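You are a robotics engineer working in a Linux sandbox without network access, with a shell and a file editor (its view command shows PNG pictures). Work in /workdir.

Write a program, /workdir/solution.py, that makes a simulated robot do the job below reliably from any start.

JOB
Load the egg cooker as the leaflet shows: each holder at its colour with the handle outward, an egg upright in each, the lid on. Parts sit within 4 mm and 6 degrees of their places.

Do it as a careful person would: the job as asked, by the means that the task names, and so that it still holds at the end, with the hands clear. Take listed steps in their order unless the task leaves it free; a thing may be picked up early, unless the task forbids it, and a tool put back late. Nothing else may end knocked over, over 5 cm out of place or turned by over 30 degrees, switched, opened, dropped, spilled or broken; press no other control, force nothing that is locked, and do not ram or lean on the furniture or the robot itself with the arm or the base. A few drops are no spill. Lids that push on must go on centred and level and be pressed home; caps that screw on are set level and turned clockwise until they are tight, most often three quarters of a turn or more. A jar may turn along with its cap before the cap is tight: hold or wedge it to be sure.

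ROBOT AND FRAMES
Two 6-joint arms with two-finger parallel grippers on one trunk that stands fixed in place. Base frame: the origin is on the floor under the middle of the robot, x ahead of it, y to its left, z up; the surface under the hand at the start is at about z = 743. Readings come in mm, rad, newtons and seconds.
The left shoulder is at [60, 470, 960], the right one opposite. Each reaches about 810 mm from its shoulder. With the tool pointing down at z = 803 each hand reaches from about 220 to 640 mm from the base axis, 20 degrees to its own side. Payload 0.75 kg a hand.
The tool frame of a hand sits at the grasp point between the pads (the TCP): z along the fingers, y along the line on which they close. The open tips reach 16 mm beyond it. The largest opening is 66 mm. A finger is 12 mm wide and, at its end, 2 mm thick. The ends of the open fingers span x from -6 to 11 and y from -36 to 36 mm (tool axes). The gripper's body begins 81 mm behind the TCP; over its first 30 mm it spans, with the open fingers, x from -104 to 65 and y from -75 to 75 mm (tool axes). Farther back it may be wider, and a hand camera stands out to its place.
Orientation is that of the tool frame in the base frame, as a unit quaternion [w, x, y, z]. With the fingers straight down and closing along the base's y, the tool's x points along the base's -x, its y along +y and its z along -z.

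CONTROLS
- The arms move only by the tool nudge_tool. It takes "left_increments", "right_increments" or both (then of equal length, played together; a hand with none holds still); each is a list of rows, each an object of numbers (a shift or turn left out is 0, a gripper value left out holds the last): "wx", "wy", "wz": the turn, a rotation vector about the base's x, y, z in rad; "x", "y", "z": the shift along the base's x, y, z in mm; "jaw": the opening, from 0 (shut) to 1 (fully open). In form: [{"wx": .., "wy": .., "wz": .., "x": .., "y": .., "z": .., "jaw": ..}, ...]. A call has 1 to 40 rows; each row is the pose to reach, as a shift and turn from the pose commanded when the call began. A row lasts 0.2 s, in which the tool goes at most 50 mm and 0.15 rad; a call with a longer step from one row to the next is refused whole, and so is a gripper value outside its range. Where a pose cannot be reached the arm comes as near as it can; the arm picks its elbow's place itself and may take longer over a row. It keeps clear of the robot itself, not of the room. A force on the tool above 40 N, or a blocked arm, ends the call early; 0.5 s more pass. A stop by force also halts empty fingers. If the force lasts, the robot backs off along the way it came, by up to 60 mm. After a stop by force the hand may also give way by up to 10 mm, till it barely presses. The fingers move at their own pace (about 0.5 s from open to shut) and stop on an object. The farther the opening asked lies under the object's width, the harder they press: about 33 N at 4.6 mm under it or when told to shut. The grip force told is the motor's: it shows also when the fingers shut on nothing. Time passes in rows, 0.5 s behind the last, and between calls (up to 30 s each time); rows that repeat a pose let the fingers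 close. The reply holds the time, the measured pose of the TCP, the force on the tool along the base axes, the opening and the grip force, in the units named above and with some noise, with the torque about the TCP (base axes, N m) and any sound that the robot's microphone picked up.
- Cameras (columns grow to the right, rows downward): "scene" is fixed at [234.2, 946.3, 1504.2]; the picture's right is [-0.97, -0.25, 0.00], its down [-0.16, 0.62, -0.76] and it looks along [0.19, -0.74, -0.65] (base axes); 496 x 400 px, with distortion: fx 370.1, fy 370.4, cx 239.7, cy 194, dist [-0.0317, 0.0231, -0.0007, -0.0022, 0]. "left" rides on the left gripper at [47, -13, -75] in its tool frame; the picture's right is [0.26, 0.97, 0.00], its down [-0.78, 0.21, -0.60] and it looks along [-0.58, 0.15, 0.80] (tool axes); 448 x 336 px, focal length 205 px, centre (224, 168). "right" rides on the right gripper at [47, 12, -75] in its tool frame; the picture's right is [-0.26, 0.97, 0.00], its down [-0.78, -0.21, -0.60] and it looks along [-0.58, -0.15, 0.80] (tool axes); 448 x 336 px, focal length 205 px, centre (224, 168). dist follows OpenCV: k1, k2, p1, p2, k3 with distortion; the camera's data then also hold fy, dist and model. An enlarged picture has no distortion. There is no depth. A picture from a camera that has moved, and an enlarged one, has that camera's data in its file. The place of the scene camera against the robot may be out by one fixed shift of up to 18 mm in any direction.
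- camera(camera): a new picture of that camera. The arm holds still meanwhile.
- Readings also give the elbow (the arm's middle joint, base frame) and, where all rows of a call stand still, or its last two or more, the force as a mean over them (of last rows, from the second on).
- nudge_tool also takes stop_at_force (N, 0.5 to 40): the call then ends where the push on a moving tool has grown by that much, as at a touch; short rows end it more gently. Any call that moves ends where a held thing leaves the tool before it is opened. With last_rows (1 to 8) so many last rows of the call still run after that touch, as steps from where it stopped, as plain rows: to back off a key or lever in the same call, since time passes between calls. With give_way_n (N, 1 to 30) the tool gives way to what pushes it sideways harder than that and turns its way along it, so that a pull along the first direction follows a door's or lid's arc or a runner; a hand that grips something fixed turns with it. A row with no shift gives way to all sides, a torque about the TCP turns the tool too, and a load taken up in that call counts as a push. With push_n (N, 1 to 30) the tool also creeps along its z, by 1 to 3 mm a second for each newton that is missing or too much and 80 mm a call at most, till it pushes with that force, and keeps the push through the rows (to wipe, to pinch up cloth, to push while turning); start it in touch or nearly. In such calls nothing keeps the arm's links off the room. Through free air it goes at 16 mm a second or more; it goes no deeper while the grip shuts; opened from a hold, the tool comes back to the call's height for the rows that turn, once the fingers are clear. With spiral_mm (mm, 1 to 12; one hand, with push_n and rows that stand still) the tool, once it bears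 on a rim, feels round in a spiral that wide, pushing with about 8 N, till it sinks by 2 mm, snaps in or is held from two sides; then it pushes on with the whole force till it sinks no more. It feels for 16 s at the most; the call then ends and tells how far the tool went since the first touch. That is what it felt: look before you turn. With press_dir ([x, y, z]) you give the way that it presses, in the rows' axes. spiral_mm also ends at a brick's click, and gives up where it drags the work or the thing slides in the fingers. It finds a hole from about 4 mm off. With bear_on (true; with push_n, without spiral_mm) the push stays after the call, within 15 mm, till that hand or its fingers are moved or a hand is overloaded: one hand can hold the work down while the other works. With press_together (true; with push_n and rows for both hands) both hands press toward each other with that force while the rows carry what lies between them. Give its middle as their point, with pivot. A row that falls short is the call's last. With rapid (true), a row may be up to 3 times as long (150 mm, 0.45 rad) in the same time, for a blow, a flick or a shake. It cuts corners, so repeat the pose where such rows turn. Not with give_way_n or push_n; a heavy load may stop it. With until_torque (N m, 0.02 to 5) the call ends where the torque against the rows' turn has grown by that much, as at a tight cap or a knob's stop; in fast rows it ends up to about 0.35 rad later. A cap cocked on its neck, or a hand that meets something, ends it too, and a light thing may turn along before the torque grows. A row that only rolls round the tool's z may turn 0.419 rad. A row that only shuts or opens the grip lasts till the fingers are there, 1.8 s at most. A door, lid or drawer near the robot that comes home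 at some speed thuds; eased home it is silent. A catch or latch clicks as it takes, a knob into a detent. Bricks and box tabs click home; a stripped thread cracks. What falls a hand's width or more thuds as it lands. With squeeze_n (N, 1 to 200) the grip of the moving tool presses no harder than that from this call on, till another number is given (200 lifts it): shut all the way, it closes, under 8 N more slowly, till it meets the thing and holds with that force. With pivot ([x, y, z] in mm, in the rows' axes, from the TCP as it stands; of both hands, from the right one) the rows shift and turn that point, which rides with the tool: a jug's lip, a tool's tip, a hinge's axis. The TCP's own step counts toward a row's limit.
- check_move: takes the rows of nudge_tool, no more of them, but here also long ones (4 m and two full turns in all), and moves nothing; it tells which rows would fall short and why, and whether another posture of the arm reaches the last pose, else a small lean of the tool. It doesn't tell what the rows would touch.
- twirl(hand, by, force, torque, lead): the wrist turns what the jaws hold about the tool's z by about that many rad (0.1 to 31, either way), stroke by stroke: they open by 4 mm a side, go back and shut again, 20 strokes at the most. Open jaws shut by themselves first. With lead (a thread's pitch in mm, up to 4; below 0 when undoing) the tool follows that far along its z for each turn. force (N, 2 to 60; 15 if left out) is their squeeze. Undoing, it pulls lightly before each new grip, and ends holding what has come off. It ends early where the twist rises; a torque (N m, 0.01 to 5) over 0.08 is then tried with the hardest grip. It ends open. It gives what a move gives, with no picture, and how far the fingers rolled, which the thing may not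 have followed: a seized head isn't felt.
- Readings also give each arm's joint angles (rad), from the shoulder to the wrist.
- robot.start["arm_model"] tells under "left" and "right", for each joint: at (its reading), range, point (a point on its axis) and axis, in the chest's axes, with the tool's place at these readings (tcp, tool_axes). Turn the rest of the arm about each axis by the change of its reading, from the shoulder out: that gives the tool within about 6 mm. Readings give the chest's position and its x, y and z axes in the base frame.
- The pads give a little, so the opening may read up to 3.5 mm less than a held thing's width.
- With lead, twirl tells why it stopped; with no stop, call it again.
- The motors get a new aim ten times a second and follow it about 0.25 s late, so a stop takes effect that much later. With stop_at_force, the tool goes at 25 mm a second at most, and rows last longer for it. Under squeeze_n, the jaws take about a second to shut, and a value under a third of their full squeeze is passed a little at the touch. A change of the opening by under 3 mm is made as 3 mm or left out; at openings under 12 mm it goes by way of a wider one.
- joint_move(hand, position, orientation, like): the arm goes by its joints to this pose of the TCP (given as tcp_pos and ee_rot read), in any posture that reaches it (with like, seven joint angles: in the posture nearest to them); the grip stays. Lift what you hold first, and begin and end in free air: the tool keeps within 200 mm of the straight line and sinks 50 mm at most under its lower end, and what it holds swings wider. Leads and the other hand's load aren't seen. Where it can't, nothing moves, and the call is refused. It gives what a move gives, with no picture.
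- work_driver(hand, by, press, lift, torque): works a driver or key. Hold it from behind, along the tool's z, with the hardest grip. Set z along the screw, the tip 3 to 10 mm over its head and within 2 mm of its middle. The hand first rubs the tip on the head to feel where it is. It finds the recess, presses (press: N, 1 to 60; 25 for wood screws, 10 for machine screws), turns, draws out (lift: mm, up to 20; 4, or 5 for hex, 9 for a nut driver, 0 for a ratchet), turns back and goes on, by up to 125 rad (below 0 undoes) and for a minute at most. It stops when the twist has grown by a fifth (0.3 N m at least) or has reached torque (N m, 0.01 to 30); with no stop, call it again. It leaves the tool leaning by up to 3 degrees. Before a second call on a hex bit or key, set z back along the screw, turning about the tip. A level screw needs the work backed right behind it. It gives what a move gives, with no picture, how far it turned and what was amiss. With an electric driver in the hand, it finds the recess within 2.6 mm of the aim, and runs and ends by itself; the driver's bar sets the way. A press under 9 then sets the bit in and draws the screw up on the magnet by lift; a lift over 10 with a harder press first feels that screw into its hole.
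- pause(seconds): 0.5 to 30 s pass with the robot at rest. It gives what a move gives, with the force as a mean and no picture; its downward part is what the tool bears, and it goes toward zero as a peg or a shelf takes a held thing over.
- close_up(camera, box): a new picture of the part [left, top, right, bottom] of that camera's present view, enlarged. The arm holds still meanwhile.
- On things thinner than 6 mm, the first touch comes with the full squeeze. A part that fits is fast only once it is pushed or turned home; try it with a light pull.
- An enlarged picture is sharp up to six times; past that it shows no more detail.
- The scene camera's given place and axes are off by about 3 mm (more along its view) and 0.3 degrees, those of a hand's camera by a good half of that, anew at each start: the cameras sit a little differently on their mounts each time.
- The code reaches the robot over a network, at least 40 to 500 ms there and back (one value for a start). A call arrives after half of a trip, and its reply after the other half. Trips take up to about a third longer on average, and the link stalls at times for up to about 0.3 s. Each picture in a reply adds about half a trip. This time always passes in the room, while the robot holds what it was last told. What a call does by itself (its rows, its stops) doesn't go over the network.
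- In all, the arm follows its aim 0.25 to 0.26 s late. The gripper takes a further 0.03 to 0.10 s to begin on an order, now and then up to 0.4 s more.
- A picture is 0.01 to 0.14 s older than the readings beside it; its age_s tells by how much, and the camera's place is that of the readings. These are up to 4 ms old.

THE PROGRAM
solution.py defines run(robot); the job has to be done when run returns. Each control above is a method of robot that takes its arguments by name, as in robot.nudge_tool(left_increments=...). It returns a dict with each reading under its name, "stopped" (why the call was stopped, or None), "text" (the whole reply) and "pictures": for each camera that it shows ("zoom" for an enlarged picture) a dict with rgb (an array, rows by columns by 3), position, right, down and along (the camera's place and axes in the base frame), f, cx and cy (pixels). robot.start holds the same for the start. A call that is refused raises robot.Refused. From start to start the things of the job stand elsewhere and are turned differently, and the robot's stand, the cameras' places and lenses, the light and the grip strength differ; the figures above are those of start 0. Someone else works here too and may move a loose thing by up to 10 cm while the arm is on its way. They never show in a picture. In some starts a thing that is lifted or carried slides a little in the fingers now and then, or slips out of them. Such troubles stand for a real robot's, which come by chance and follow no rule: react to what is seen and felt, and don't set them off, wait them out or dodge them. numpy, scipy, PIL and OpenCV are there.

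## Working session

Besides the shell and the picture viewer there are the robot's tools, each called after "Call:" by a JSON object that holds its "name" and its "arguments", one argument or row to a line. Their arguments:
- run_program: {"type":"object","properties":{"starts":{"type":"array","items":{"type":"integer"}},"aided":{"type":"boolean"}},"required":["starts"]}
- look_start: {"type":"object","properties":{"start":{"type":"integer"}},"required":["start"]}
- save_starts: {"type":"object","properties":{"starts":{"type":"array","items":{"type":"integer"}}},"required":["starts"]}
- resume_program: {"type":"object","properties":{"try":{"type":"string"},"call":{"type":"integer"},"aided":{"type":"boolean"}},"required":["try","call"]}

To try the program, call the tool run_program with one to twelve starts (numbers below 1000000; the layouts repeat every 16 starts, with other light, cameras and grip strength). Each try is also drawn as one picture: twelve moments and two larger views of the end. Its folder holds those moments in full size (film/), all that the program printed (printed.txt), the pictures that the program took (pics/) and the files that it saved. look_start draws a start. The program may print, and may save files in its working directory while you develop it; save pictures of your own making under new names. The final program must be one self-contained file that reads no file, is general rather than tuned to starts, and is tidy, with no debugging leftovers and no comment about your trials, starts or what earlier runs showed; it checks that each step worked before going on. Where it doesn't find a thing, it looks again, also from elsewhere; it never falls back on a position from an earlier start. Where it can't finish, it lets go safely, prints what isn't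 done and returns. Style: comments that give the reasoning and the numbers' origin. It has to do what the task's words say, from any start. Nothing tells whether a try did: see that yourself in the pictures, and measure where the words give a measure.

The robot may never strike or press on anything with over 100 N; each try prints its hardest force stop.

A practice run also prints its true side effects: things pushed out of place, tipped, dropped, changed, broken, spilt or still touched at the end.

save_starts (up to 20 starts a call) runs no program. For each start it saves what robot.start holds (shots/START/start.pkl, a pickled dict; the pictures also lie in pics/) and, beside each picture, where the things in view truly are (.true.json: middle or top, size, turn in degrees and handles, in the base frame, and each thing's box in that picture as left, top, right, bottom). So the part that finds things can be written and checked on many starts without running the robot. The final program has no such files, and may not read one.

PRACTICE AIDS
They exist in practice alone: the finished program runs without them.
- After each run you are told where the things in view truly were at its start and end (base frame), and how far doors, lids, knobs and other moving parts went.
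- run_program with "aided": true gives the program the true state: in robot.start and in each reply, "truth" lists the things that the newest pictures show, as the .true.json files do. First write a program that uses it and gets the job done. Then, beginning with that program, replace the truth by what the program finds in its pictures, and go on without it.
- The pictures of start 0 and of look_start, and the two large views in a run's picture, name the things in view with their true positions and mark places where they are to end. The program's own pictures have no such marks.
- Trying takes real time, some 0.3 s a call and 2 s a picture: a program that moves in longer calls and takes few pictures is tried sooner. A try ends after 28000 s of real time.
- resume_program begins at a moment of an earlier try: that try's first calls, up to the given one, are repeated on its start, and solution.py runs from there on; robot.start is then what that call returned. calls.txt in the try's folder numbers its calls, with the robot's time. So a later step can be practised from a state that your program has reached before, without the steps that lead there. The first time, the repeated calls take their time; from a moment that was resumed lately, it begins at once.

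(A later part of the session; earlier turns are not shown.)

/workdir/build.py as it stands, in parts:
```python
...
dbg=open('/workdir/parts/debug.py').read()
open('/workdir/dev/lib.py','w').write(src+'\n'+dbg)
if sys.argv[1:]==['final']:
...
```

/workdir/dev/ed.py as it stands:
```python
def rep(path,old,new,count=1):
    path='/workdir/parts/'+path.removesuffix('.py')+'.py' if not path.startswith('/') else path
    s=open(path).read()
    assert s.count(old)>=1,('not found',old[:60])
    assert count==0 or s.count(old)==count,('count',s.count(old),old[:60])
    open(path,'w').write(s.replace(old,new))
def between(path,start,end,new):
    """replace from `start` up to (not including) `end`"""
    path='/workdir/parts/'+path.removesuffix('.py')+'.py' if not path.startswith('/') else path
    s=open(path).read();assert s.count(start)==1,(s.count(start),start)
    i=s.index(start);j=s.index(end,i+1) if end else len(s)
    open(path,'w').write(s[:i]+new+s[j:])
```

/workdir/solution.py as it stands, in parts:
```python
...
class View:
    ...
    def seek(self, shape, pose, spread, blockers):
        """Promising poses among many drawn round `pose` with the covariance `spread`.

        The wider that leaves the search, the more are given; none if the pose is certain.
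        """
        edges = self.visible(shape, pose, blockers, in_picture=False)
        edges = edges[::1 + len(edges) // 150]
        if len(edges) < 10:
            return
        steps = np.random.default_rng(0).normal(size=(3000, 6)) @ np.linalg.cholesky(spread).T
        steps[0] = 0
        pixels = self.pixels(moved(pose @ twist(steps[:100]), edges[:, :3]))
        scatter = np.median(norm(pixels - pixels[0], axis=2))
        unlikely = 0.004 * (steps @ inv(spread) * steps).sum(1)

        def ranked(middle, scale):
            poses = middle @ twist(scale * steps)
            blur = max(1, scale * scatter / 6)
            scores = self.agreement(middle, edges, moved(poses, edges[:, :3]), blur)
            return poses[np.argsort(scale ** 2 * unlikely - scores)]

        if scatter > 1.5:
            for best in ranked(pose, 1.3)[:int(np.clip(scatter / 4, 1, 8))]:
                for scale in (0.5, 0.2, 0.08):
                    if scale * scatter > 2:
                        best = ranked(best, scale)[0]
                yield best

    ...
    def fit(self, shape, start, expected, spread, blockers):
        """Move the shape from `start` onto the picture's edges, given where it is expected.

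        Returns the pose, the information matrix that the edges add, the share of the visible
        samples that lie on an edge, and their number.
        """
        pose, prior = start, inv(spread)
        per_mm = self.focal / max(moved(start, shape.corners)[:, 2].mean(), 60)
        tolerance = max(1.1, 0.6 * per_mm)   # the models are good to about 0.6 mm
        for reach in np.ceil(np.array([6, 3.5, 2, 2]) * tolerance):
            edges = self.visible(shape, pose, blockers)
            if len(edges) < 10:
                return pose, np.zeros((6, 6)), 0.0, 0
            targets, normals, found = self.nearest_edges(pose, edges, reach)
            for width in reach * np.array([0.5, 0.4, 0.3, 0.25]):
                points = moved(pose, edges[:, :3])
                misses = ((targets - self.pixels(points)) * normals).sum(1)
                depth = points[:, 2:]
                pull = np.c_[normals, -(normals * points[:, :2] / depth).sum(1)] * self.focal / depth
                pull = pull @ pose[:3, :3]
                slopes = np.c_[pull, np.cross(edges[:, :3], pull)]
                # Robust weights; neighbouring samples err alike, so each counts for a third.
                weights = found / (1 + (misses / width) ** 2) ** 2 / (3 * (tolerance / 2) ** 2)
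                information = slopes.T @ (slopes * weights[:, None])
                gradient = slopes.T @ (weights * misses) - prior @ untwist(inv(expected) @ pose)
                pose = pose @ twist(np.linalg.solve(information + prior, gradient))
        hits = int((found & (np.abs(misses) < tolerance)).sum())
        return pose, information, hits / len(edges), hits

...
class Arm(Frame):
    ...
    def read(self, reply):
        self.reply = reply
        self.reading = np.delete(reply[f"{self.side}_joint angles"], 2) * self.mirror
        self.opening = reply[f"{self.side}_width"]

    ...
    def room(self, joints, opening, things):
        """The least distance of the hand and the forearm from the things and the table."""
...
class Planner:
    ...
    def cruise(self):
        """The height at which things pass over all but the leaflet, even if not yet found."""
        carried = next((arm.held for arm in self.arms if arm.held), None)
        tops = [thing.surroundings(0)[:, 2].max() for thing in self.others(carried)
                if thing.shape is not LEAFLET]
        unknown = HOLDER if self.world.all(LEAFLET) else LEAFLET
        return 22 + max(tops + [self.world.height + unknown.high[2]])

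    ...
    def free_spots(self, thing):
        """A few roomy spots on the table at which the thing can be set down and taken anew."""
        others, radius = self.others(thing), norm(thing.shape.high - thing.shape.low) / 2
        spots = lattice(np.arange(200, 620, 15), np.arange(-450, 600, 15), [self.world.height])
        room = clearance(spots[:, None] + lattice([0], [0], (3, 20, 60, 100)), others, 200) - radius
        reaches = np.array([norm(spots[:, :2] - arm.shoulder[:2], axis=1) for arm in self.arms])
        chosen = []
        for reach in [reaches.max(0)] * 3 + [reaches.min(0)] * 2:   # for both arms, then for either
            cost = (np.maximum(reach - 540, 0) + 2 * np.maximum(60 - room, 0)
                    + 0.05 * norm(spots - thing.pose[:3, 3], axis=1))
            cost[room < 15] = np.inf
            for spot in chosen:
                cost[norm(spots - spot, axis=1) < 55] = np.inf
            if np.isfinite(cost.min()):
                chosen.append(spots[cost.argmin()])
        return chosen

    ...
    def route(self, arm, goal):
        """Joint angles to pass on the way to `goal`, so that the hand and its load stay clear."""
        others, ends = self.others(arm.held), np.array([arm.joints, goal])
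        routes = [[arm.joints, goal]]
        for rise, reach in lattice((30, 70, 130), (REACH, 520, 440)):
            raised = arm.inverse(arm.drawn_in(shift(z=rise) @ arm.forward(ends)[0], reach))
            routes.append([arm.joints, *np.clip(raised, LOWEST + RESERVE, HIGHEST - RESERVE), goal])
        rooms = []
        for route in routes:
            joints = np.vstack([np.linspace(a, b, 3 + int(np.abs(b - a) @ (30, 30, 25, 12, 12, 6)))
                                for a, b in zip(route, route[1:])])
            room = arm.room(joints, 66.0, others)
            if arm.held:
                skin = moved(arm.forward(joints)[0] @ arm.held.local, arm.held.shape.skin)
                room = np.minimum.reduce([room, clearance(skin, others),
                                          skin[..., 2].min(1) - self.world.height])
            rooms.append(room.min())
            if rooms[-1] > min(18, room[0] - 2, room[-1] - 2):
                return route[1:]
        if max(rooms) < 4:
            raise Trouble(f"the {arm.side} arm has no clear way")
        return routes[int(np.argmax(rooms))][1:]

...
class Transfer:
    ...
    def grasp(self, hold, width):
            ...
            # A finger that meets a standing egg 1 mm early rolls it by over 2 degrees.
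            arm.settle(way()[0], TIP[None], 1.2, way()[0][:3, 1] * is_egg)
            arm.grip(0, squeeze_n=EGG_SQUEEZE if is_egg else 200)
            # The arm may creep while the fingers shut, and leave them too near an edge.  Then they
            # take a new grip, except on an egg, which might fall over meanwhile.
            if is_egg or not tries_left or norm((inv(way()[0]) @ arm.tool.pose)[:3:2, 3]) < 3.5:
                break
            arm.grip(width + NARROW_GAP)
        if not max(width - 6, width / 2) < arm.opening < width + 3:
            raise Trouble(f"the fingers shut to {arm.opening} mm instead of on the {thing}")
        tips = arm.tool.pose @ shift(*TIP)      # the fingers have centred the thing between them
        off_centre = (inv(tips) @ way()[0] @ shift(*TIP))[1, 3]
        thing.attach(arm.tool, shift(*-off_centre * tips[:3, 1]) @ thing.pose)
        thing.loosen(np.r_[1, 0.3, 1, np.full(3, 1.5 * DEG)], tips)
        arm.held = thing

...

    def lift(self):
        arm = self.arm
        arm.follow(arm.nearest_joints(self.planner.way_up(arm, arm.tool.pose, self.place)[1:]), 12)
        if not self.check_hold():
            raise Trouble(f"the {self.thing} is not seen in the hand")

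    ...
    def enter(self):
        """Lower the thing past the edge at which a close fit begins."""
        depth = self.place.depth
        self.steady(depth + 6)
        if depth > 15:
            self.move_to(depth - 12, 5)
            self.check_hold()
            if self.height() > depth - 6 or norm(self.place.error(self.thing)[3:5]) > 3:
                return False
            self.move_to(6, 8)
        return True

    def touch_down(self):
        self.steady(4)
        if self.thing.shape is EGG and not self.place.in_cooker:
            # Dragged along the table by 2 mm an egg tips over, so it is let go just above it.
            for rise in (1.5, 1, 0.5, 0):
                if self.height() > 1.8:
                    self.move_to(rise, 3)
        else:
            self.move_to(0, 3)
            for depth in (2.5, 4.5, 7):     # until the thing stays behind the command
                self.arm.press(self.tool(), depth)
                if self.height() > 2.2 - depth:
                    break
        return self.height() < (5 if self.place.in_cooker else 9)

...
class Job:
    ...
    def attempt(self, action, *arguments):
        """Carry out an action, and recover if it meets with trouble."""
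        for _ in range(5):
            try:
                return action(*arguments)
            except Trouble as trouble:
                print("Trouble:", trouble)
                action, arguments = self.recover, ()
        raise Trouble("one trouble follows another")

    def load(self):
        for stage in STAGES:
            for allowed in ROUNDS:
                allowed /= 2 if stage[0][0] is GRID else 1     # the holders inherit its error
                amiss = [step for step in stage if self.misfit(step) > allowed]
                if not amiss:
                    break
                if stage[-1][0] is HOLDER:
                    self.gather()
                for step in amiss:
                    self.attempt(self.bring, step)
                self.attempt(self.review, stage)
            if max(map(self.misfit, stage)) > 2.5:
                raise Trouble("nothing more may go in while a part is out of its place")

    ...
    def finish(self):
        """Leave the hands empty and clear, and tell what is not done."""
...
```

```bash
cd /workdir && cat > /tmp/tidy2.py <<'EOF'
import sys; sys.path.insert(0,'/workdir/dev')
from ed import rep
s=open('/workdir/parts/7_look.py').read(); open('/workdir/parts/7_look.py','w').write(s.rstrip()+'\n\n\n')
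rep('3_vision','''        if scatter > 1.5:
            for best in''','''        if scatter > 1.5:   # pixels; the fit finds its way from nearer than that by itself
            for best in''')
rep('3_vision','''                for scale in (0.5, 0.2, 0.08):
''','''                for scale in (0.5, 0.2, 0.08):  # ever closer round the best one so far
''')
rep('3_vision','''        for reach in np.ceil(np.array([6, 3.5, 2, 2]) * tolerance):
''','''        for reach in np.ceil(np.array([6, 3.5, 2, 2]) * tolerance):     # narrower as it settles
''')
rep('6_plan','''        """The height at which things pass over all but the leaflet, even if not yet found."""
''','''        """The height at which things pass over all but the leaflet, even if not yet found.

        The margin is twice the centimetre by which a soft arm may hang below its command.
        """
''')
rep('6_plan','''        """A few roomy spots on the table at which the thing can be set down and taken anew."""
''','''        """A few roomy spots on the table at which the thing can be set down and taken anew.

        Within 540 mm of a shoulder the hand can point straight down, and 60 mm leave it room.
        """
''')
rep('6_plan','''        """Joint angles to pass on the way to `goal`, so that the hand and its load stay clear."""
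''','''        """Joint angles to pass on the way to `goal`, so that the hand and its load stay clear.

        Higher and more folded ways are tried until one has 18 mm of room, since a fast move trails
        its command and cuts corners, or as much room as its ends have.
        """
''')
rep('8_transfer','''        if not max(width - 6, width / 2) < arm.opening < width + 3:
''','''        # The pads give by up to 3.5 mm, and the width is known to within about 3.
        if not max(width - 6, width / 2) < arm.opening < width + 3:
''')
rep('8_transfer','''        """Lower the thing past the edge at which a close fit begins."""
''','''        """Lower the thing past the edge at which a close fit begins; False if it catches there,
        which shows as half the way not made or as a tilt of half the tolerance."""
''')
rep('8_transfer','''    def touch_down(self):
''','''    def touch_down(self):
        """Set the thing on its support; False if it stays higher than measuring can explain."""
''')
rep('8_transfer','''    def lift(self):
''','''    def lift(self):
        """Raise the thing out of its place, and make sure that it has come along."""
''')
rep('9_job','''    def load(self):
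''','''    def load(self):
        """Go through the stages; each is measured, and put right, before the next one begins."""
''')
rep('9_job','''            if max(map(self.misfit, stage)) > 2.5:
''','''            if max(map(self.misfit, stage)) > 2.5:  # 10 mm off, it would be in the next part's way
''')
rep('9_job','''    except Trouble as trouble:
        print("Giving up:", trouble)
    job.finish()
''','''    except (Trouble, robot.Refused, np.linalg.LinAlgError) as trouble:
        print("Giving up:", trouble)
    finally:
        job.finish()
''')
EOF
python3 /tmp/tidy2.py && python3 build.py final && awk 'length>100{print FNR": "length": "$0}' solution.py; grep -n -i "debug\|trial\|truth\|pickle\|open(\|start [0-9]" solution.py
cat > /tmp/names.py <<'EOF'
import ast,builtins,collections,symtable
src=open('/workdir/solution.py').read(); t=ast.parse(src)
top=symtable.symtable(src,'s','exec'); defined={s.get_name() for s in top.get_symbols() if s.is_assigned() or s.is_imported() or s.is_namespace()}
def walk(tb):
    for s in tb.get_symbols():
        if s.is_global() and s.is_referenced() and s.get_name() not in defined and not hasattr(builtins,s.get_name()): print('undefined',tb.get_name(),s.get_name())
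        if tb.get_type()=='function' and s.is_local() and not s.is_referenced() and s.get_name() not in('_','self','.0') and not any(s.get_name() in [x.get_name() for x in c.get_symbols()] for c in tb.get_children()): print('unused local',tb.get_name(),s.get_name())
    for c in tb.get_children(): walk(c)
walk(top)
uses=collections.Counter(n.id for n in ast.walk(t) if isinstance(n,ast.Name) and isinstance(n.ctx,ast.Load))
attrs=collections.Counter(n.attr for n in ast.walk(t) if isinstance(n,ast.Attribute) and isinstance(n.ctx,ast.Load))
print('unused top',[d for d in defined if not uses[d]])
print('unused methods',[f.name for c in ast.walk(t) if isinstance(c,ast.ClassDef) for f in c.body if isinstance(f,ast.FunctionDef) and not attrs[f.name] and not f.name.startswith('__')])
print('unused attrs',{n.attr for n in ast.walk(t) if isinstance(n,ast.Attribute) and isinstance(n.ctx,ast.Store) and not attrs[n.attr]})
EOF
python3 /tmp/names.py; OMP_NUM_THREADS=1 python3 -c "import time;t=time.time();import solution;print('import ok',round(time.time()-t,1))"
```

```text
2280 lines
unused local __init__ spacing
unused local __init__ directions
unused local fin_edges bottom
unused local leaflet_shape at
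unused local finger_bounds heights
unused local finger_sections opening
unused local finger_sections low
unused local finger_sections high
unused local all shape
unused local is_new_colour but
unused local blockers but
unused local blockers back
unused local send jaw
unused local others thing
unused local options thing
unused local options place
unused local widest_gap width
unused local widest_gap others
unused local widest_gap joints
unused local tell_axis spread
unused local read_marks colour
unused local genexpr shape
unused local recover settled
unused local load allowed
unused top []
unused methods []
unused attrs set()
import ok 0.8
```

Call:
{"name": "run_program", "arguments": {
  "starts": [920009,920010,920011,920012,920013,920014,920015,920016,920017,920018,920019,920020],
  "aided": false
}}

```text
start 920009: the program ran to its end; ended at 2688 s after 1316 calls; force stops 0; side effects: none; picture: runs/046_start920009/film.png
truly, at the start (base frame, mm): element guard middle [308.0, 450.0, 748.0], turned -97.0 degrees; holder grid middle [521.0, 484.0, 757.0], turned 110.0 degrees; red egg holder middle [670.0, 38.0, 788.0], turned -57.0 degrees; brown egg middle [520.0, -238.0, 765.0], turned -68.0 degrees; yellow egg holder middle [326.0, 115.0, 788.0], turned 30.0 degrees; brown egg middle [545.0, -299.0, 765.0], turned -68.0 degrees; green egg holder middle [530.0, -35.0, 788.0], turned 128.0 degrees; brown egg middle [581.0, -213.0, 765.0], turned -68.0 degrees; blue egg holder middle [538.0, -113.0, 788.0], turned -84.0 degrees; brown egg middle [606.0, -274.0, 765.0], turned -68.0 degrees; white egg holder middle [581.0, 59.0, 788.0], turned -77.0 degrees; brown egg middle [730.0, -152.0, 759.0], turned 106.0 degrees; black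 egg holder middle [315.0, -14.0, 788.0], turned -149.0 degrees; brown egg middle [667.0, -249.0, 765.0], turned -68.0 degrees; cooker lid middle [443.0, 723.0, 747.0], turned 99.0 degrees
truly, at the end (base frame, mm): element guard middle [480.0, 214.0, 778.0], turned -78.0 degrees; holder grid middle [480.0, 214.0, 799.0], turned 103.0 degrees; red egg holder middle [423.0, 272.0, 830.0], turned 103.0 degrees; brown egg middle [518.0, 222.0, 807.0], turned 20.0 degrees; yellow egg holder middle [437.0, 204.0, 830.0], turned 103.0 degrees; brown egg middle [533.0, 155.0, 807.0], turned -57.0 degrees; green egg holder middle [453.0, 135.0, 830.0], turned 103.0 degrees; brown egg middle [458.0, 136.0, 807.0], turned -93.0 degrees; blue egg holder middle [506.0, 292.0, 830.0], turned -78.0 degrees; brown egg middle [501.0, 291.0, 807.0], turned 85.0 degrees; white egg holder middle [522.0, 223.0, 830.0], turned -77.0 degrees; brown egg middle [428.0, 273.0, 807.0], turned 14.0 degrees; black egg holder middle [538.0, 157.0, 830.0], turned -77.0 degrees; brown egg middle [441.0, 205.0, 807.0], turned -140.0 degrees; cooker lid middle [481.0, 215.0, 851.0], turned 103.0 degrees
Trouble: the element guard does not go down into its place
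The egg cooker is loaded.

start 920010: the program ran to its end; ended at 2216 s after 1196 calls; force stops 0; side effects: none; picture: runs/046_start920010/film.png
truly, at the start (base frame, mm): element guard middle [505.0, 334.0, 748.0], turned 4.0 degrees; holder grid middle [749.0, 289.0, 757.0], turned 77.0 degrees; red egg holder middle [581.0, -246.0, 788.0], turned 91.0 degrees; brown egg middle [383.0, -343.0, 760.0], turned 83.0 degrees; yellow egg holder middle [408.0, -34.0, 788.0], turned -146.0 degrees; brown egg middle [337.0, -400.0, 760.0], turned -87.0 degrees; green egg holder middle [626.0, -166.0, 788.0], turned 89.0 degrees; brown egg middle [590.0, -349.0, 766.0], turned -102.0 degrees; blue egg holder middle [310.0, -189.0, 788.0], turned -106.0 degrees; brown egg middle [577.0, -414.0, 766.0], turned -102.0 degrees; white egg holder middle [600.0, -76.0, 788.0], turned -89.0 degrees; brown egg middle [655.0, -363.0, 766.0], turned -102.0 degrees; black egg holder middle [420.0, -143.0, 788.0], turned -114.0 degrees; brown egg middle [641.0, -427.0, 766.0], turned -102.0 degrees; cooker lid middle [711.0, 528.0, 747.0], turned 138.0 degrees; egg board middle [583.0, -381.0, 741.0], turned -102.0 degrees
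truly, at the end (base frame, mm): element guard middle [551.0, 103.0, 778.0], turned -103.0 degrees; holder grid middle [551.0, 103.0, 799.0], turned 77.0 degrees; red egg holder middle [524.0, 180.0, 830.0], turned 77.0 degrees; brown egg middle [588.0, 95.0, 807.0], turned 129.0 degrees; yellow egg holder middle [508.0, 113.0, 830.0], turned 77.0 degrees; brown egg middle [573.0, 26.0, 807.0], turned -97.0 degrees; green egg holder middle [495.0, 43.0, 830.0], turned 77.0 degrees; brown egg middle [499.0, 42.0, 807.0], turned -90.0 degrees; blue egg holder middle [608.0, 163.0, 830.0], turned -103.0 degrees; brown egg middle [603.0, 164.0, 807.0], turned 17.0 degrees; white egg holder middle [593.0, 94.0, 830.0], turned -103.0 degrees; brown egg middle [529.0, 179.0, 807.0], turned 93.0 degrees; black egg holder middle [578.0, 25.0, 830.0], turned -102.0 degrees; brown egg middle [513.0, 112.0, 807.0], turned -135.0 degrees; cooker lid middle [553.0, 101.0, 851.0], turned 77.0 degrees
The egg cooker is loaded.

start 920011: the program ran to its end; ended at 2128 s after 985 calls; force stops 0; side effects: none; picture: runs/046_start920011/film.png
truly, at the start (base frame, mm): element guard middle [350.0, 262.0, 754.0], turned -120.0 degrees; holder grid middle [675.0, 302.0, 763.0], turned -170.0 degrees; red egg holder middle [534.0, -328.0, 794.0], turned 99.0 degrees; brown egg middle [535.0, -436.0, 771.0], turned -90.0 degrees; yellow egg holder middle [294.0, -21.0, 794.0], turned -68.0 degrees; brown egg middle [442.0, -409.0, 765.0], turned -62.0 degrees; green egg holder middle [577.0, -220.0, 794.0], turned 94.0 degrees; brown egg middle [601.0, -436.0, 771.0], turned -90.0 degrees; blue egg holder middle [319.0, -294.0, 794.0], turned 170.0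 degrees; brown egg middle [601.0, -502.0, 771.0], turned -90.0 degrees; white egg holder middle [570.0, -142.0, 794.0], turned -90.0 degrees; brown egg middle [667.0, -436.0, 771.0], turned -90.0 degrees; black egg holder middle [403.0, -208.0, 794.0], turned -69.0 degrees; brown egg middle [667.0, -502.0, 771.0], turned -90.0 degrees; cooker lid middle [554.0, 504.0, 753.0], turned -169.0 degrees
truly, at the end (base frame, mm): element guard middle [499.0, 31.0, 784.0], turned -92.0 degrees; holder grid middle [499.0, 30.0, 805.0], turned 88.0 degrees; red egg holder middle [459.0, 103.0, 836.0], turned 88.0 degrees; brown egg middle [538.0, 29.0, 813.0], turned -69.0 degrees; yellow egg holder middle [456.0, 31.0, 836.0], turned 86.0 degrees; brown egg middle [534.0, -40.0, 813.0], turned -90.0 degrees; green egg holder middle [454.0, -37.0, 836.0], turned 88.0 degrees; brown egg middle [459.0, -37.0, 813.0], turned -124.0 degrees; blue egg holder middle [544.0, 98.0, 836.0], turned -92.0 degrees; brown egg middle [540.0, 99.0, 813.0], turned 11.0 degrees; white egg holder middle [542.0, 28.0, 836.0], turned -92.0 degrees; brown egg middle [463.0, 102.0, 813.0], turned 118.0 degrees; black egg holder middle [538.0, -40.0, 836.0], turned -92.0 degrees; brown egg middle [460.0, 31.0, 813.0], turned -40.0 degrees; cooker lid middle [500.0, 29.0, 857.0], turned 87.0 degrees
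Trouble: the blue holder does not fit its place as it is held
The egg cooker is loaded.

start 920012: the program ran to its end; ended at 1983 s after 1009 calls; force stops 0; side effects: none; picture: runs/046_start920012/film.png
truly, at the start (base frame, mm): element guard middle [525.0, 432.0, 748.0], turned 159.0 degrees; holder grid middle [745.0, 417.0, 757.0], turned -90.0 degrees; red egg holder middle [589.0, -203.0, 788.0], turned 73.0 degrees; brown egg middle [514.0, -304.0, 766.0], turned -116.0 degrees; yellow egg holder middle [315.0, 135.0, 788.0], turned 2.0 degrees; brown egg middle [485.0, -364.0, 766.0], turned -116.0 degrees; green egg holder middle [531.0, -104.0, 788.0], turned 74.0 degrees; brown egg middle [573.0, -333.0, 766.0], turned -116.0 degrees; blue egg holder middle [509.0, -176.0, 788.0], turned -94.0 degrees; brown egg middle [544.0, -392.0, 766.0], turned -116.0 degrees; white egg holder middle [556.0, -28.0, 788.0], turned -91.0 degrees; brown egg middle [753.0, -293.0, 760.0], turned -44.0 degrees; black egg holder middle [302.0, -30.0, 788.0], turned -29.0 degrees; brown egg middle [604.0, -421.0, 766.0], turned -116.0 degrees; cooker lid middle [551.0, 649.0, 747.0], turned -177.0 degrees
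truly, at the end (base frame, mm): element guard middle [559.0, 147.0, 778.0], turned 86.0 degrees; holder grid middle [559.0, 146.0, 799.0], turned -94.0 degrees; red egg holder middle [521.0, 219.0, 830.0], turned 85.0 degrees; brown egg middle [596.0, 144.0, 807.0], turned -59.0 degrees; yellow egg holder middle [517.0, 150.0, 830.0], turned 86.0 degrees; brown egg middle [592.0, 73.0, 807.0], turned -106.0 degrees; green egg holder middle [511.0, 80.0, 830.0], turned 86.0 degrees; brown egg middle [516.0, 79.0, 807.0], turned -165.0 degrees; blue egg holder middle [607.0, 212.0, 830.0], turned -94.0 degrees; brown egg middle [602.0, 212.0, 807.0], turned -13.0 degrees; white egg holder middle [601.0, 143.0, 830.0], turned -94.0 degrees; brown egg middle [526.0, 219.0, 807.0], turned -147.0 degrees; black egg holder middle [597.0, 73.0, 830.0], turned -94.0 degrees; brown egg middle [521.0, 149.0, 807.0], turned 127.0 degrees; cooker lid middle [561.0, 148.0, 851.0], turned 86.0 degrees
The egg cooker is loaded.

start 920013: the program ran to its end; ended at 2874 s after 1275 calls; force stops 0; side effects: none; picture: runs/046_start920013/film.png
truly, at the start (base frame, mm): element guard middle [400.0, 402.0, 756.0], turned -16.0 degrees; holder grid middle [769.0, 363.0, 765.0], turned -129.0 degrees; red egg holder middle [568.0, -255.0, 796.0], turned 89.0 degrees; brown egg middle [284.0, -343.0, 768.0], turned -37.0 degrees; yellow egg holder middle [332.0, -19.0, 796.0], turned -2.0 degrees; brown egg middle [317.0, -424.0, 768.0], turned 86.0 degrees; green egg holder middle [626.0, -179.0, 796.0], turned 81.0 degrees; brown egg middle [597.0, -341.0, 774.0], turned -99.0 degrees; blue egg holder middle [450.0, -276.0, 796.0], turned 1.0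 degrees; brown egg middle [559.0, -490.0, 768.0], turned 24.0 degrees; white egg holder middle [590.0, -77.0, 796.0], turned 115.0 degrees; brown egg middle [663.0, -351.0, 774.0], turned -99.0 degrees; black egg holder middle [417.0, -130.0, 796.0], turned -96.0 degrees; brown egg middle [653.0, -416.0, 774.0], turned -99.0 degrees; cooker lid middle [590.0, 638.0, 755.0], turned 158.0 degrees; egg board middle [592.0, -374.0, 749.0], turned -99.0 degrees
truly, at the end (base frame, mm): element guard middle [547.0, 88.0, 786.0], turned 85.0 degrees; holder grid middle [546.0, 90.0, 807.0], turned 85.0 degrees; red egg holder middle [508.0, 163.0, 838.0], turned 85.0 degrees; brown egg middle [577.0, 17.0, 815.0], turned -32.0 degrees; yellow egg holder middle [501.0, 94.0, 838.0], turned 85.0 degrees; brown egg middle [585.0, 86.0, 815.0], turned 141.0 degrees; green egg holder middle [498.0, 25.0, 838.0], turned 85.0 degrees; brown egg middle [503.0, 25.0, 815.0], turned -21.0 degrees; blue egg holder middle [594.0, 155.0, 838.0], turned -95.0 degrees; brown egg middle [589.0, 156.0, 815.0], turned 159.0 degrees; white egg holder middle [590.0, 86.0, 838.0], turned -95.0 degrees; brown egg middle [512.0, 163.0, 815.0], turned 80.0 degrees; black egg holder middle [582.0, 16.0, 838.0], turned -95.0 degrees; brown egg middle [506.0, 94.0, 815.0], turned -29.0 degrees; cooker lid middle [546.0, 90.0, 859.0], turned 85.0 degrees
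Trouble: the element guard is no longer where it was
Trouble: the blue holder does not fit its place as it is held
The egg cooker is loaded.

start 920014: the program ran to its end; ended at 2292 s after 964 calls; force stops 0; side effects: none; picture: runs/046_start920014/film.png
truly, at the start (base frame, mm): element guard middle [364.0, 284.0, 759.0], turned -70.0 degrees; holder grid middle [762.0, 314.0, 768.0], turned -92.0 degrees; red egg holder middle [618.0, -294.0, 799.0], turned -62.0 degrees; brown egg middle [518.0, -374.0, 777.0], turned -91.0 degrees; yellow egg holder middle [422.0, -129.0, 799.0], turned -32.0 degrees; brown egg middle [516.0, -440.0, 777.0], turned -91.0 degrees; green egg holder middle [622.0, -204.0, 799.0], turned -16.0 degrees; brown egg middle [584.0, -376.0, 777.0], turned -91.0 degrees; blue egg holder middle [378.0, -326.0, 799.0], turned -149.0 degrees; brown egg middle [556.0, -554.0, 771.0], turned -81.0 degrees; white egg holder middle [523.0, -156.0, 799.0], turned -100.0 degrees; brown egg middle [650.0, -377.0, 777.0], turned -91.0 degrees; black egg holder middle [471.0, -280.0, 799.0], turned -129.0 degrees; brown egg middle [648.0, -443.0, 777.0], turned -91.0 degrees; cooker lid middle [560.0, 519.0, 758.0], turned -99.0 degrees
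truly, at the end (base frame, mm): element guard middle [529.0, 48.0, 789.0], turned -91.0 degrees; holder grid middle [529.0, 48.0, 810.0], turned -91.0 degrees; red egg holder middle [488.0, 120.0, 841.0], turned 89.0 degrees; brown egg middle [568.0, 48.0, 818.0], turned -68.0 degrees; yellow egg holder middle [485.0, 50.0, 841.0], turned 89.0 degrees; brown egg middle [567.0, -23.0, 818.0], turned -53.0 degrees; green egg holder middle [485.0, -21.0, 841.0], turned 89.0 degrees; brown egg middle [490.0, -21.0, 818.0], turned -117.0 degrees; blue egg holder middle [573.0, 116.0, 841.0], turned -92.0 degrees; brown egg middle [568.0, 116.0, 818.0], turned 9.0 degrees; white egg holder middle [573.0, 48.0, 841.0], turned -92.0 degrees; brown egg middle [492.0, 120.0, 818.0], turned 47.0 degrees; black egg holder middle [572.0, -23.0, 841.0], turned -91.0 degrees; brown egg middle [489.0, 50.0, 818.0], turned -21.0 degrees; cooker lid middle [531.0, 47.0, 862.0], turned -91.0 degrees
The egg cooker is loaded.

start 920015: the program ran to its end; ended at 2979 s after 1718 calls; force stops 0; side effects: none; picture: runs/046_start920015/film.png
truly, at the start (base frame, mm): element guard middle [373.0, 203.0, 765.0], turned -129.0 degrees; holder grid middle [708.0, 226.0, 774.0], turned -88.0 degrees; red egg holder middle [657.0, -416.0, 805.0], turned 116.0 degrees; brown egg middle [517.0, -532.0, 783.0], turned -91.0 degrees; yellow egg holder middle [353.0, -183.0, 805.0], turned 113.0 degrees; brown egg middle [515.0, -598.0, 783.0], turned -91.0 degrees; green egg holder middle [685.0, -300.0, 805.0], turned 106.0 degrees; brown egg middle [583.0, -534.0, 783.0], turned -91.0 degrees; blue egg holder middle [397.0, -317.0, 805.0], turned -147.0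 degrees; brown egg middle [581.0, -600.0, 783.0], turned -91.0 degrees; white egg holder middle [723.0, -191.0, 805.0], turned 60.0 degrees; brown egg middle [649.0, -536.0, 783.0], turned -91.0 degrees; black egg holder middle [537.0, -296.0, 805.0], turned 84.0 degrees; brown egg middle [760.0, -472.0, 777.0], turned -101.0 degrees; cooker lid middle [584.0, 425.0, 764.0], turned -11.0 degrees; egg board middle [582.0, -567.0, 758.0], turned -91.0 degrees
truly, at the end (base frame, mm): element guard middle [577.0, -63.0, 795.0], turned 90.0 degrees; holder grid middle [576.0, -63.0, 816.0], turned -91.0 degrees; red egg holder middle [533.0, 8.0, 847.0], turned 89.0 degrees; brown egg middle [612.0, -134.0, 824.0], turned -81.0 degrees; yellow egg holder middle [534.0, -62.0, 847.0], turned 89.0 degrees; brown egg middle [614.0, -62.0, 824.0], turned -35.0 degrees; green egg holder middle [531.0, -131.0, 847.0], turned 89.0 degrees; brown egg middle [614.0, 7.0, 824.0], turned -44.0 degrees; blue egg holder middle [619.0, 8.0, 847.0], turned -91.0 degrees; brown egg middle [535.0, -131.0, 824.0], turned -107.0 degrees; white egg holder middle [619.0, -63.0, 847.0], turned -90.0 degrees; brown egg middle [538.0, -63.0, 824.0], turned -76.0 degrees; black egg holder middle [617.0, -133.0, 847.0], turned -91.0 degrees; brown egg middle [760.0, -472.0, 777.0], turned -101.0 degrees; cooker lid middle [584.0, 425.0, 764.0], turned -11.0 degrees
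Trouble: the element guard does not go down into its place
Trouble: the blue holder does not fit its place as it is held
Trouble: the blue holder does not fit its place as it is held
Trouble: no hand can bring the egg to its place
Trouble: no hand can bring the egg to its place
Trouble: no hand can bring the egg to its place
Trouble: no hand can bring the egg to its place
Trouble: no hand can bring the egg to its place
Trouble: no hand can bring the egg to its place
Trouble: no hand can bring the egg to its place
Trouble: no hand can bring the egg to its place
Giving up: nothing more may go in while a part is out of its place
Not in place: the egg for the red mark, the lid

start 920016: the program ran to its end; ended at 2384 s after 1101 calls; force stops 0; side effects: none; picture: runs/046_start920016/film.png
truly, at the start (base frame, mm): element guard middle [271.0, 272.0, 747.0], turned 39.0 degrees; holder grid middle [564.0, 351.0, 756.0], turned 69.0 degrees; red egg holder middle [641.0, -173.0, 787.0], turned 75.0 degrees; brown egg middle [503.0, -405.0, 765.0], turned -63.0 degrees; yellow egg holder middle [338.0, 41.0, 787.0], turned -119.0 degrees; brown egg middle [533.0, -464.0, 765.0], turned -63.0 degrees; green egg holder middle [552.0, -212.0, 787.0], turned 117.0 degrees; brown egg middle [562.0, -375.0, 765.0], turned -63.0 degrees; blue egg holder middle [464.0, -261.0, 787.0], turned -83.0 degrees; brown egg middle [592.0, -434.0, 765.0], turned -63.0 degrees; white egg holder middle [590.0, -52.0, 787.0], turned -50.0 degrees; brown egg middle [774.0, -271.0, 759.0], turned -164.0 degrees; black egg holder middle [364.0, -203.0, 787.0], turned 152.0 degrees; brown egg middle [700.0, -253.0, 759.0], turned -104.0 degrees; cooker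 lid middle [667.0, 592.0, 746.0], turned -176.0 degrees; egg board middle [577.0, -404.0, 740.0], turned -63.0 degrees
truly, at the end (base frame, mm): element guard middle [485.0, 91.0, 777.0], turned 93.0 degrees; holder grid middle [485.0, 91.0, 798.0], turned -86.0 degrees; red egg holder middle [436.0, 159.0, 829.0], turned 94.0 degrees; brown egg middle [529.0, 22.0, 806.0], turned -44.0 degrees; yellow egg holder middle [443.0, 89.0, 829.0], turned 94.0 degrees; brown egg middle [524.0, 92.0, 806.0], turned -3.0 degrees; green egg holder middle [446.0, 18.0, 829.0], turned 93.0 degrees; brown egg middle [520.0, 163.0, 806.0], turned 41.0 degrees; blue egg holder middle [524.0, 163.0, 829.0], turned -86.0 degrees; brown egg middle [450.0, 18.0, 806.0], turned -97.0 degrees; white egg holder middle [529.0, 93.0, 829.0], turned -86.0 degrees; brown egg middle [441.0, 160.0, 806.0], turned 116.0 degrees; black egg holder middle [533.0, 23.0, 829.0], turned -86.0 degrees; brown egg middle [448.0, 89.0, 806.0], turned -147.0 degrees; cooker lid middle [486.0, 90.0, 850.0], turned 93.0 degrees
Trouble: the lid is no longer where it was
The egg cooker is loaded.

start 920017: the program ran to its end; ended at 2216 s after 1185 calls; force stops 0; side effects: none; picture: runs/046_start920017/film.png
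truly, at the start (base frame, mm): element guard middle [338.0, 428.0, 761.0], turned 134.0 degrees; holder grid middle [605.0, 483.0, 770.0], turned 104.0 degrees; red egg holder middle [713.0, -118.0, 801.0], turned 98.0 degrees; brown egg middle [630.0, -219.0, 778.0], turned -79.0 degrees; yellow egg holder middle [450.0, -3.0, 801.0], turned 84.0 degrees; brown egg middle [642.0, -284.0, 778.0], turned -79.0 degrees; green egg holder middle [564.0, -61.0, 801.0], turned 105.0 degrees; brown egg middle [694.0, -206.0, 778.0], turned -79.0 degrees; blue egg holder middle [498.0, -199.0, 801.0], turned -79.0 degrees; brown egg middle [636.0, -374.0, 772.0], turned -138.0 degrees; white egg holder middle [637.0, -1.0, 801.0], turned -101.0 degrees; brown egg middle [759.0, -193.0, 778.0], turned -79.0 degrees; black egg holder middle [364.0, -90.0, 801.0], turned 52.0 degrees; brown egg middle [772.0, -258.0, 778.0], turned -79.0 degrees; cooker lid middle [351.0, 679.0, 760.0], turned -9.0 degrees; egg board middle [701.0, -238.0, 754.0], turned -79.0 degrees
truly, at the end (base frame, mm): element guard middle [521.0, 183.0, 791.0], turned 103.0 degrees; holder grid middle [521.0, 183.0, 812.0], turned 104.0 degrees; red egg holder middle [462.0, 241.0, 843.0], turned 103.0 degrees; brown egg middle [542.0, 260.0, 820.0], turned 61.0 degrees; yellow egg holder middle [478.0, 172.0, 843.0], turned 104.0 degrees; brown egg middle [559.0, 192.0, 820.0], turned 36.0 degrees; green egg holder middle [495.0, 106.0, 843.0], turned 103.0 degrees; brown egg middle [500.0, 107.0, 820.0], turned -40.0 degrees; blue egg holder middle [546.0, 261.0, 843.0], turned -77.0 degrees; brown egg middle [575.0, 125.0, 820.0], turned -92.0 degrees; white egg holder middle [563.0, 193.0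, 843.0], turned -77.0 degrees; brown egg middle [467.0, 242.0, 820.0], turned -174.0 degrees; black egg holder middle [579.0, 126.0, 843.0], turned -77.0 degrees; brown egg middle [483.0, 174.0, 820.0], turned -105.0 degrees; cooker lid middle [522.0, 184.0, 864.0], turned -77.0 degrees
The egg cooker is loaded.

start 920018: the program ran to its end; ended at 2995 s after 1430 calls; force stops 0; side effects: none; picture: runs/046_start920018/film.png
truly, at the start (base frame, mm): element guard middle [362.0, 441.0, 758.0], turned 1.0 degrees; holder grid middle [782.0, 425.0, 767.0], turned -94.0 degrees; red egg holder middle [611.0, -190.0, 798.0], turned 75.0 degrees; brown egg middle [520.0, -278.0, 776.0], turned -94.0 degrees; yellow egg holder middle [397.0, 9.0, 798.0], turned 114.0 degrees; brown egg middle [515.0, -343.0, 776.0], turned -94.0 degrees; green egg holder middle [621.0, -104.0, 798.0], turned 97.0 degrees; brown egg middle [586.0, -282.0, 776.0], turned -94.0 degrees; blue egg holder middle [426.0, -223.0, 798.0], turned -109.0 degrees; brown egg middle [581.0, -348.0, 776.0], turned -94.0 degrees; white egg holder middle [494.0, -35.0, 798.0], turned -95.0 degrees; brown egg middle [773.0, -265.0, 770.0], turned -6.0 degrees; black egg holder middle [474.0, -136.0, 798.0], turned -48.0 degrees; brown egg middle [778.0, -331.0, 770.0], turned 101.0 degrees; cooker lid middle [741.0, 623.0, 757.0], turned 7.0 degrees
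truly, at the end (base frame, mm): holder grid middle [553.0, 145.0, 809.0], turned -92.0 degrees; red egg holder middle [511.0, 217.0, 840.0], turned 89.0 degrees; brown egg middle [591.0, 144.0, 817.0], turned -23.0 degrees; yellow egg holder middle [509.0, 147.0, 840.0], turned 89.0 degrees; brown egg middle [589.0, 72.0, 817.0], turned -74.0 degrees; green egg holder middle [508.0, 76.0, 840.0], turned 89.0 degrees; brown egg middle [513.0, 76.0, 817.0], turned -134.0 degrees; blue egg holder middle [597.0, 213.0, 840.0], turned -91.0 degrees; brown egg middle [593.0, 213.0, 817.0], turned 21.0 degrees; white egg holder middle [596.0, 144.0, 840.0], turned -91.0 degrees; brown egg middle [514.0, 147.0, 817.0], turned -55.0 degrees; black egg holder middle [594.0, 72.0, 840.0], turned -92.0 degrees; brown egg middle [515.0, 217.0, 817.0], turned -14.0 degrees; cooker lid middle [553.0, 143.0, 861.0], turned -92.0 degrees
Trouble: the cooker is not found
Trouble: the egg may have fallen over
The egg cooker is loaded.

start 920019: the program ran to its end; ended at 1959 s after 1042 calls; force stops 0; side effects: none; picture: runs/046_start920019/film.png
truly, at the start (base frame, mm): element guard middle [297.0, 335.0, 751.0], turned -110.0 degrees; holder grid middle [538.0, 450.0, 760.0], turned -111.0 degrees; red egg holder middle [623.0, -192.0, 791.0], turned 96.0 degrees; brown egg middle [569.0, -288.0, 768.0], turned -79.0 degrees; yellow egg holder middle [357.0, 8.0, 791.0], turned -179.0 degrees; brown egg middle [399.0, -337.0, 762.0], turned -95.0 degrees; green egg holder middle [607.0, -84.0, 791.0], turned 77.0 degrees; brown egg middle [634.0, -275.0, 768.0], turned -79.0 degrees; blue egg holder middle [338.0, -83.0, 791.0], turned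 152.0 degrees; brown egg middle [647.0, -340.0, 768.0], turned -79.0 degrees; white egg holder middle [612.0, 6.0, 791.0], turned -170.0 degrees; brown egg middle [698.0, -262.0, 768.0], turned -79.0 degrees; black egg holder middle [465.0, -51.0, 791.0], turned -163.0 degrees; brown egg middle [711.0, -327.0, 768.0], turned -79.0 degrees; cooker lid middle [579.0, 662.0, 750.0], turned 13.0 degrees; leaflet middle [759.0, 46.0, 866.0], turned -79.0 degrees
truly, at the end (base frame, mm): element guard middle [502.0, 164.0, 781.0], turned -82.0 degrees; holder grid middle [501.0, 164.0, 802.0], turned 98.0 degrees; red egg holder middle [449.0, 229.0, 833.0], turned 98.0 degrees; brown egg middle [541.0, 168.0, 810.0], turned 15.0 degrees; yellow egg holder middle [460.0, 158.0, 833.0], turned 98.0 degrees; brown egg middle [548.0, 100.0, 810.0], turned -67.0 degrees; green egg holder middle [468.0, 89.0, 833.0], turned 99.0 degrees; brown egg middle [473.0, 89.0, 810.0], turned -37.0 degrees; blue egg holder middle [535.0, 239.0, 833.0], turned -82.0 degrees; brown egg middle [530.0, 238.0, 810.0], turned 101.0 degrees; white egg holder middle [546.0, 169.0, 833.0], turned -82.0 degrees; brown egg middle [454.0, 230.0, 810.0], turned -148.0 degrees; black egg holder middle [553.0, 101.0, 833.0], turned -82.0 degrees; brown egg middle [464.0, 158.0, 810.0], turned -116.0 degrees; cooker lid middle [503.0, 165.0, 854.0], turned -82.0 degrees
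The egg cooker is loaded.

start 920020: the program ran to its end; ended at 2014 s after 1141 calls; force stops 0; side effects: none; picture: runs/046_start920020/film.png
truly, at the start (base frame, mm): element guard middle [458.0, 383.0, 764.0], turned 16.0 degrees; holder grid middle [691.0, 413.0, 773.0], turned -70.0 degrees; red egg holder middle [629.0, -208.0, 804.0], turned 98.0 degrees; brown egg middle [534.0, -316.0, 781.0], turned -82.0 degrees; yellow egg holder middle [391.0, -81.0, 804.0], turned 145.0 degrees; brown egg middle [643.0, -453.0, 775.0], turned 69.0 degrees; green egg holder middle [521.0, -107.0, 804.0], turned -54.0 degrees; brown egg middle [599.0, -306.0, 781.0], turned -82.0 degrees; blue egg holder middle [506.0, -233.0, 804.0], turned 119.0 degrees; brown egg middle [609.0, -372.0, 781.0], turned -82.0 degrees; white egg holder middle [626.0, -65.0, 804.0], turned -84.0 degrees; brown egg middle [665.0, -297.0, 781.0], turned -82.0 degrees; black egg holder middle [389.0, -190.0, 804.0], turned 78.0 degrees; brown egg middle [783.0, -377.0, 775.0], turned -17.0 degrees; cooker lid middle [454.0, 615.0, 763.0], turned 30.0 degrees; egg board middle [604.0, -339.0, 757.0], turned -82.0 degrees
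truly, at the end (base frame, mm): element guard middle [520.0, 104.0, 794.0], turned -79.0 degrees; holder grid middle [518.0, 106.0, 815.0], turned -79.0 degrees; red egg holder middle [461.0, 165.0, 846.0], turned 101.0 degrees; brown egg middle [569.0, 45.0, 823.0], turned -38.0 degrees; yellow egg holder middle [475.0, 98.0, 846.0], turned 101.0 degrees; brown egg middle [495.0, 29.0, 823.0], turned 28.0 degrees; green egg holder middle [491.0, 28.0, 846.0], turned 102.0 degrees; brown egg middle [543.0, 181.0, 823.0], turned 24.0 degrees; blue egg holder middle [547.0, 182.0, 846.0], turned -79.0 degrees; brown egg middle [556.0, 115.0, 823.0], turned -18.0 degrees; white egg holder middle [561.0, 115.0, 846.0], turned -79.0 degrees; brown egg middle [479.0, 99.0, 823.0], turned -139.0 degrees; black egg holder middle [574.0, 46.0, 846.0], turned -79.0 degrees; brown egg middle [466.0, 166.0, 823.0], turned -99.0 degrees; cooker lid middle [519.0, 105.0, 867.0], turned -79.0 degrees
The egg cooker is loaded.
```

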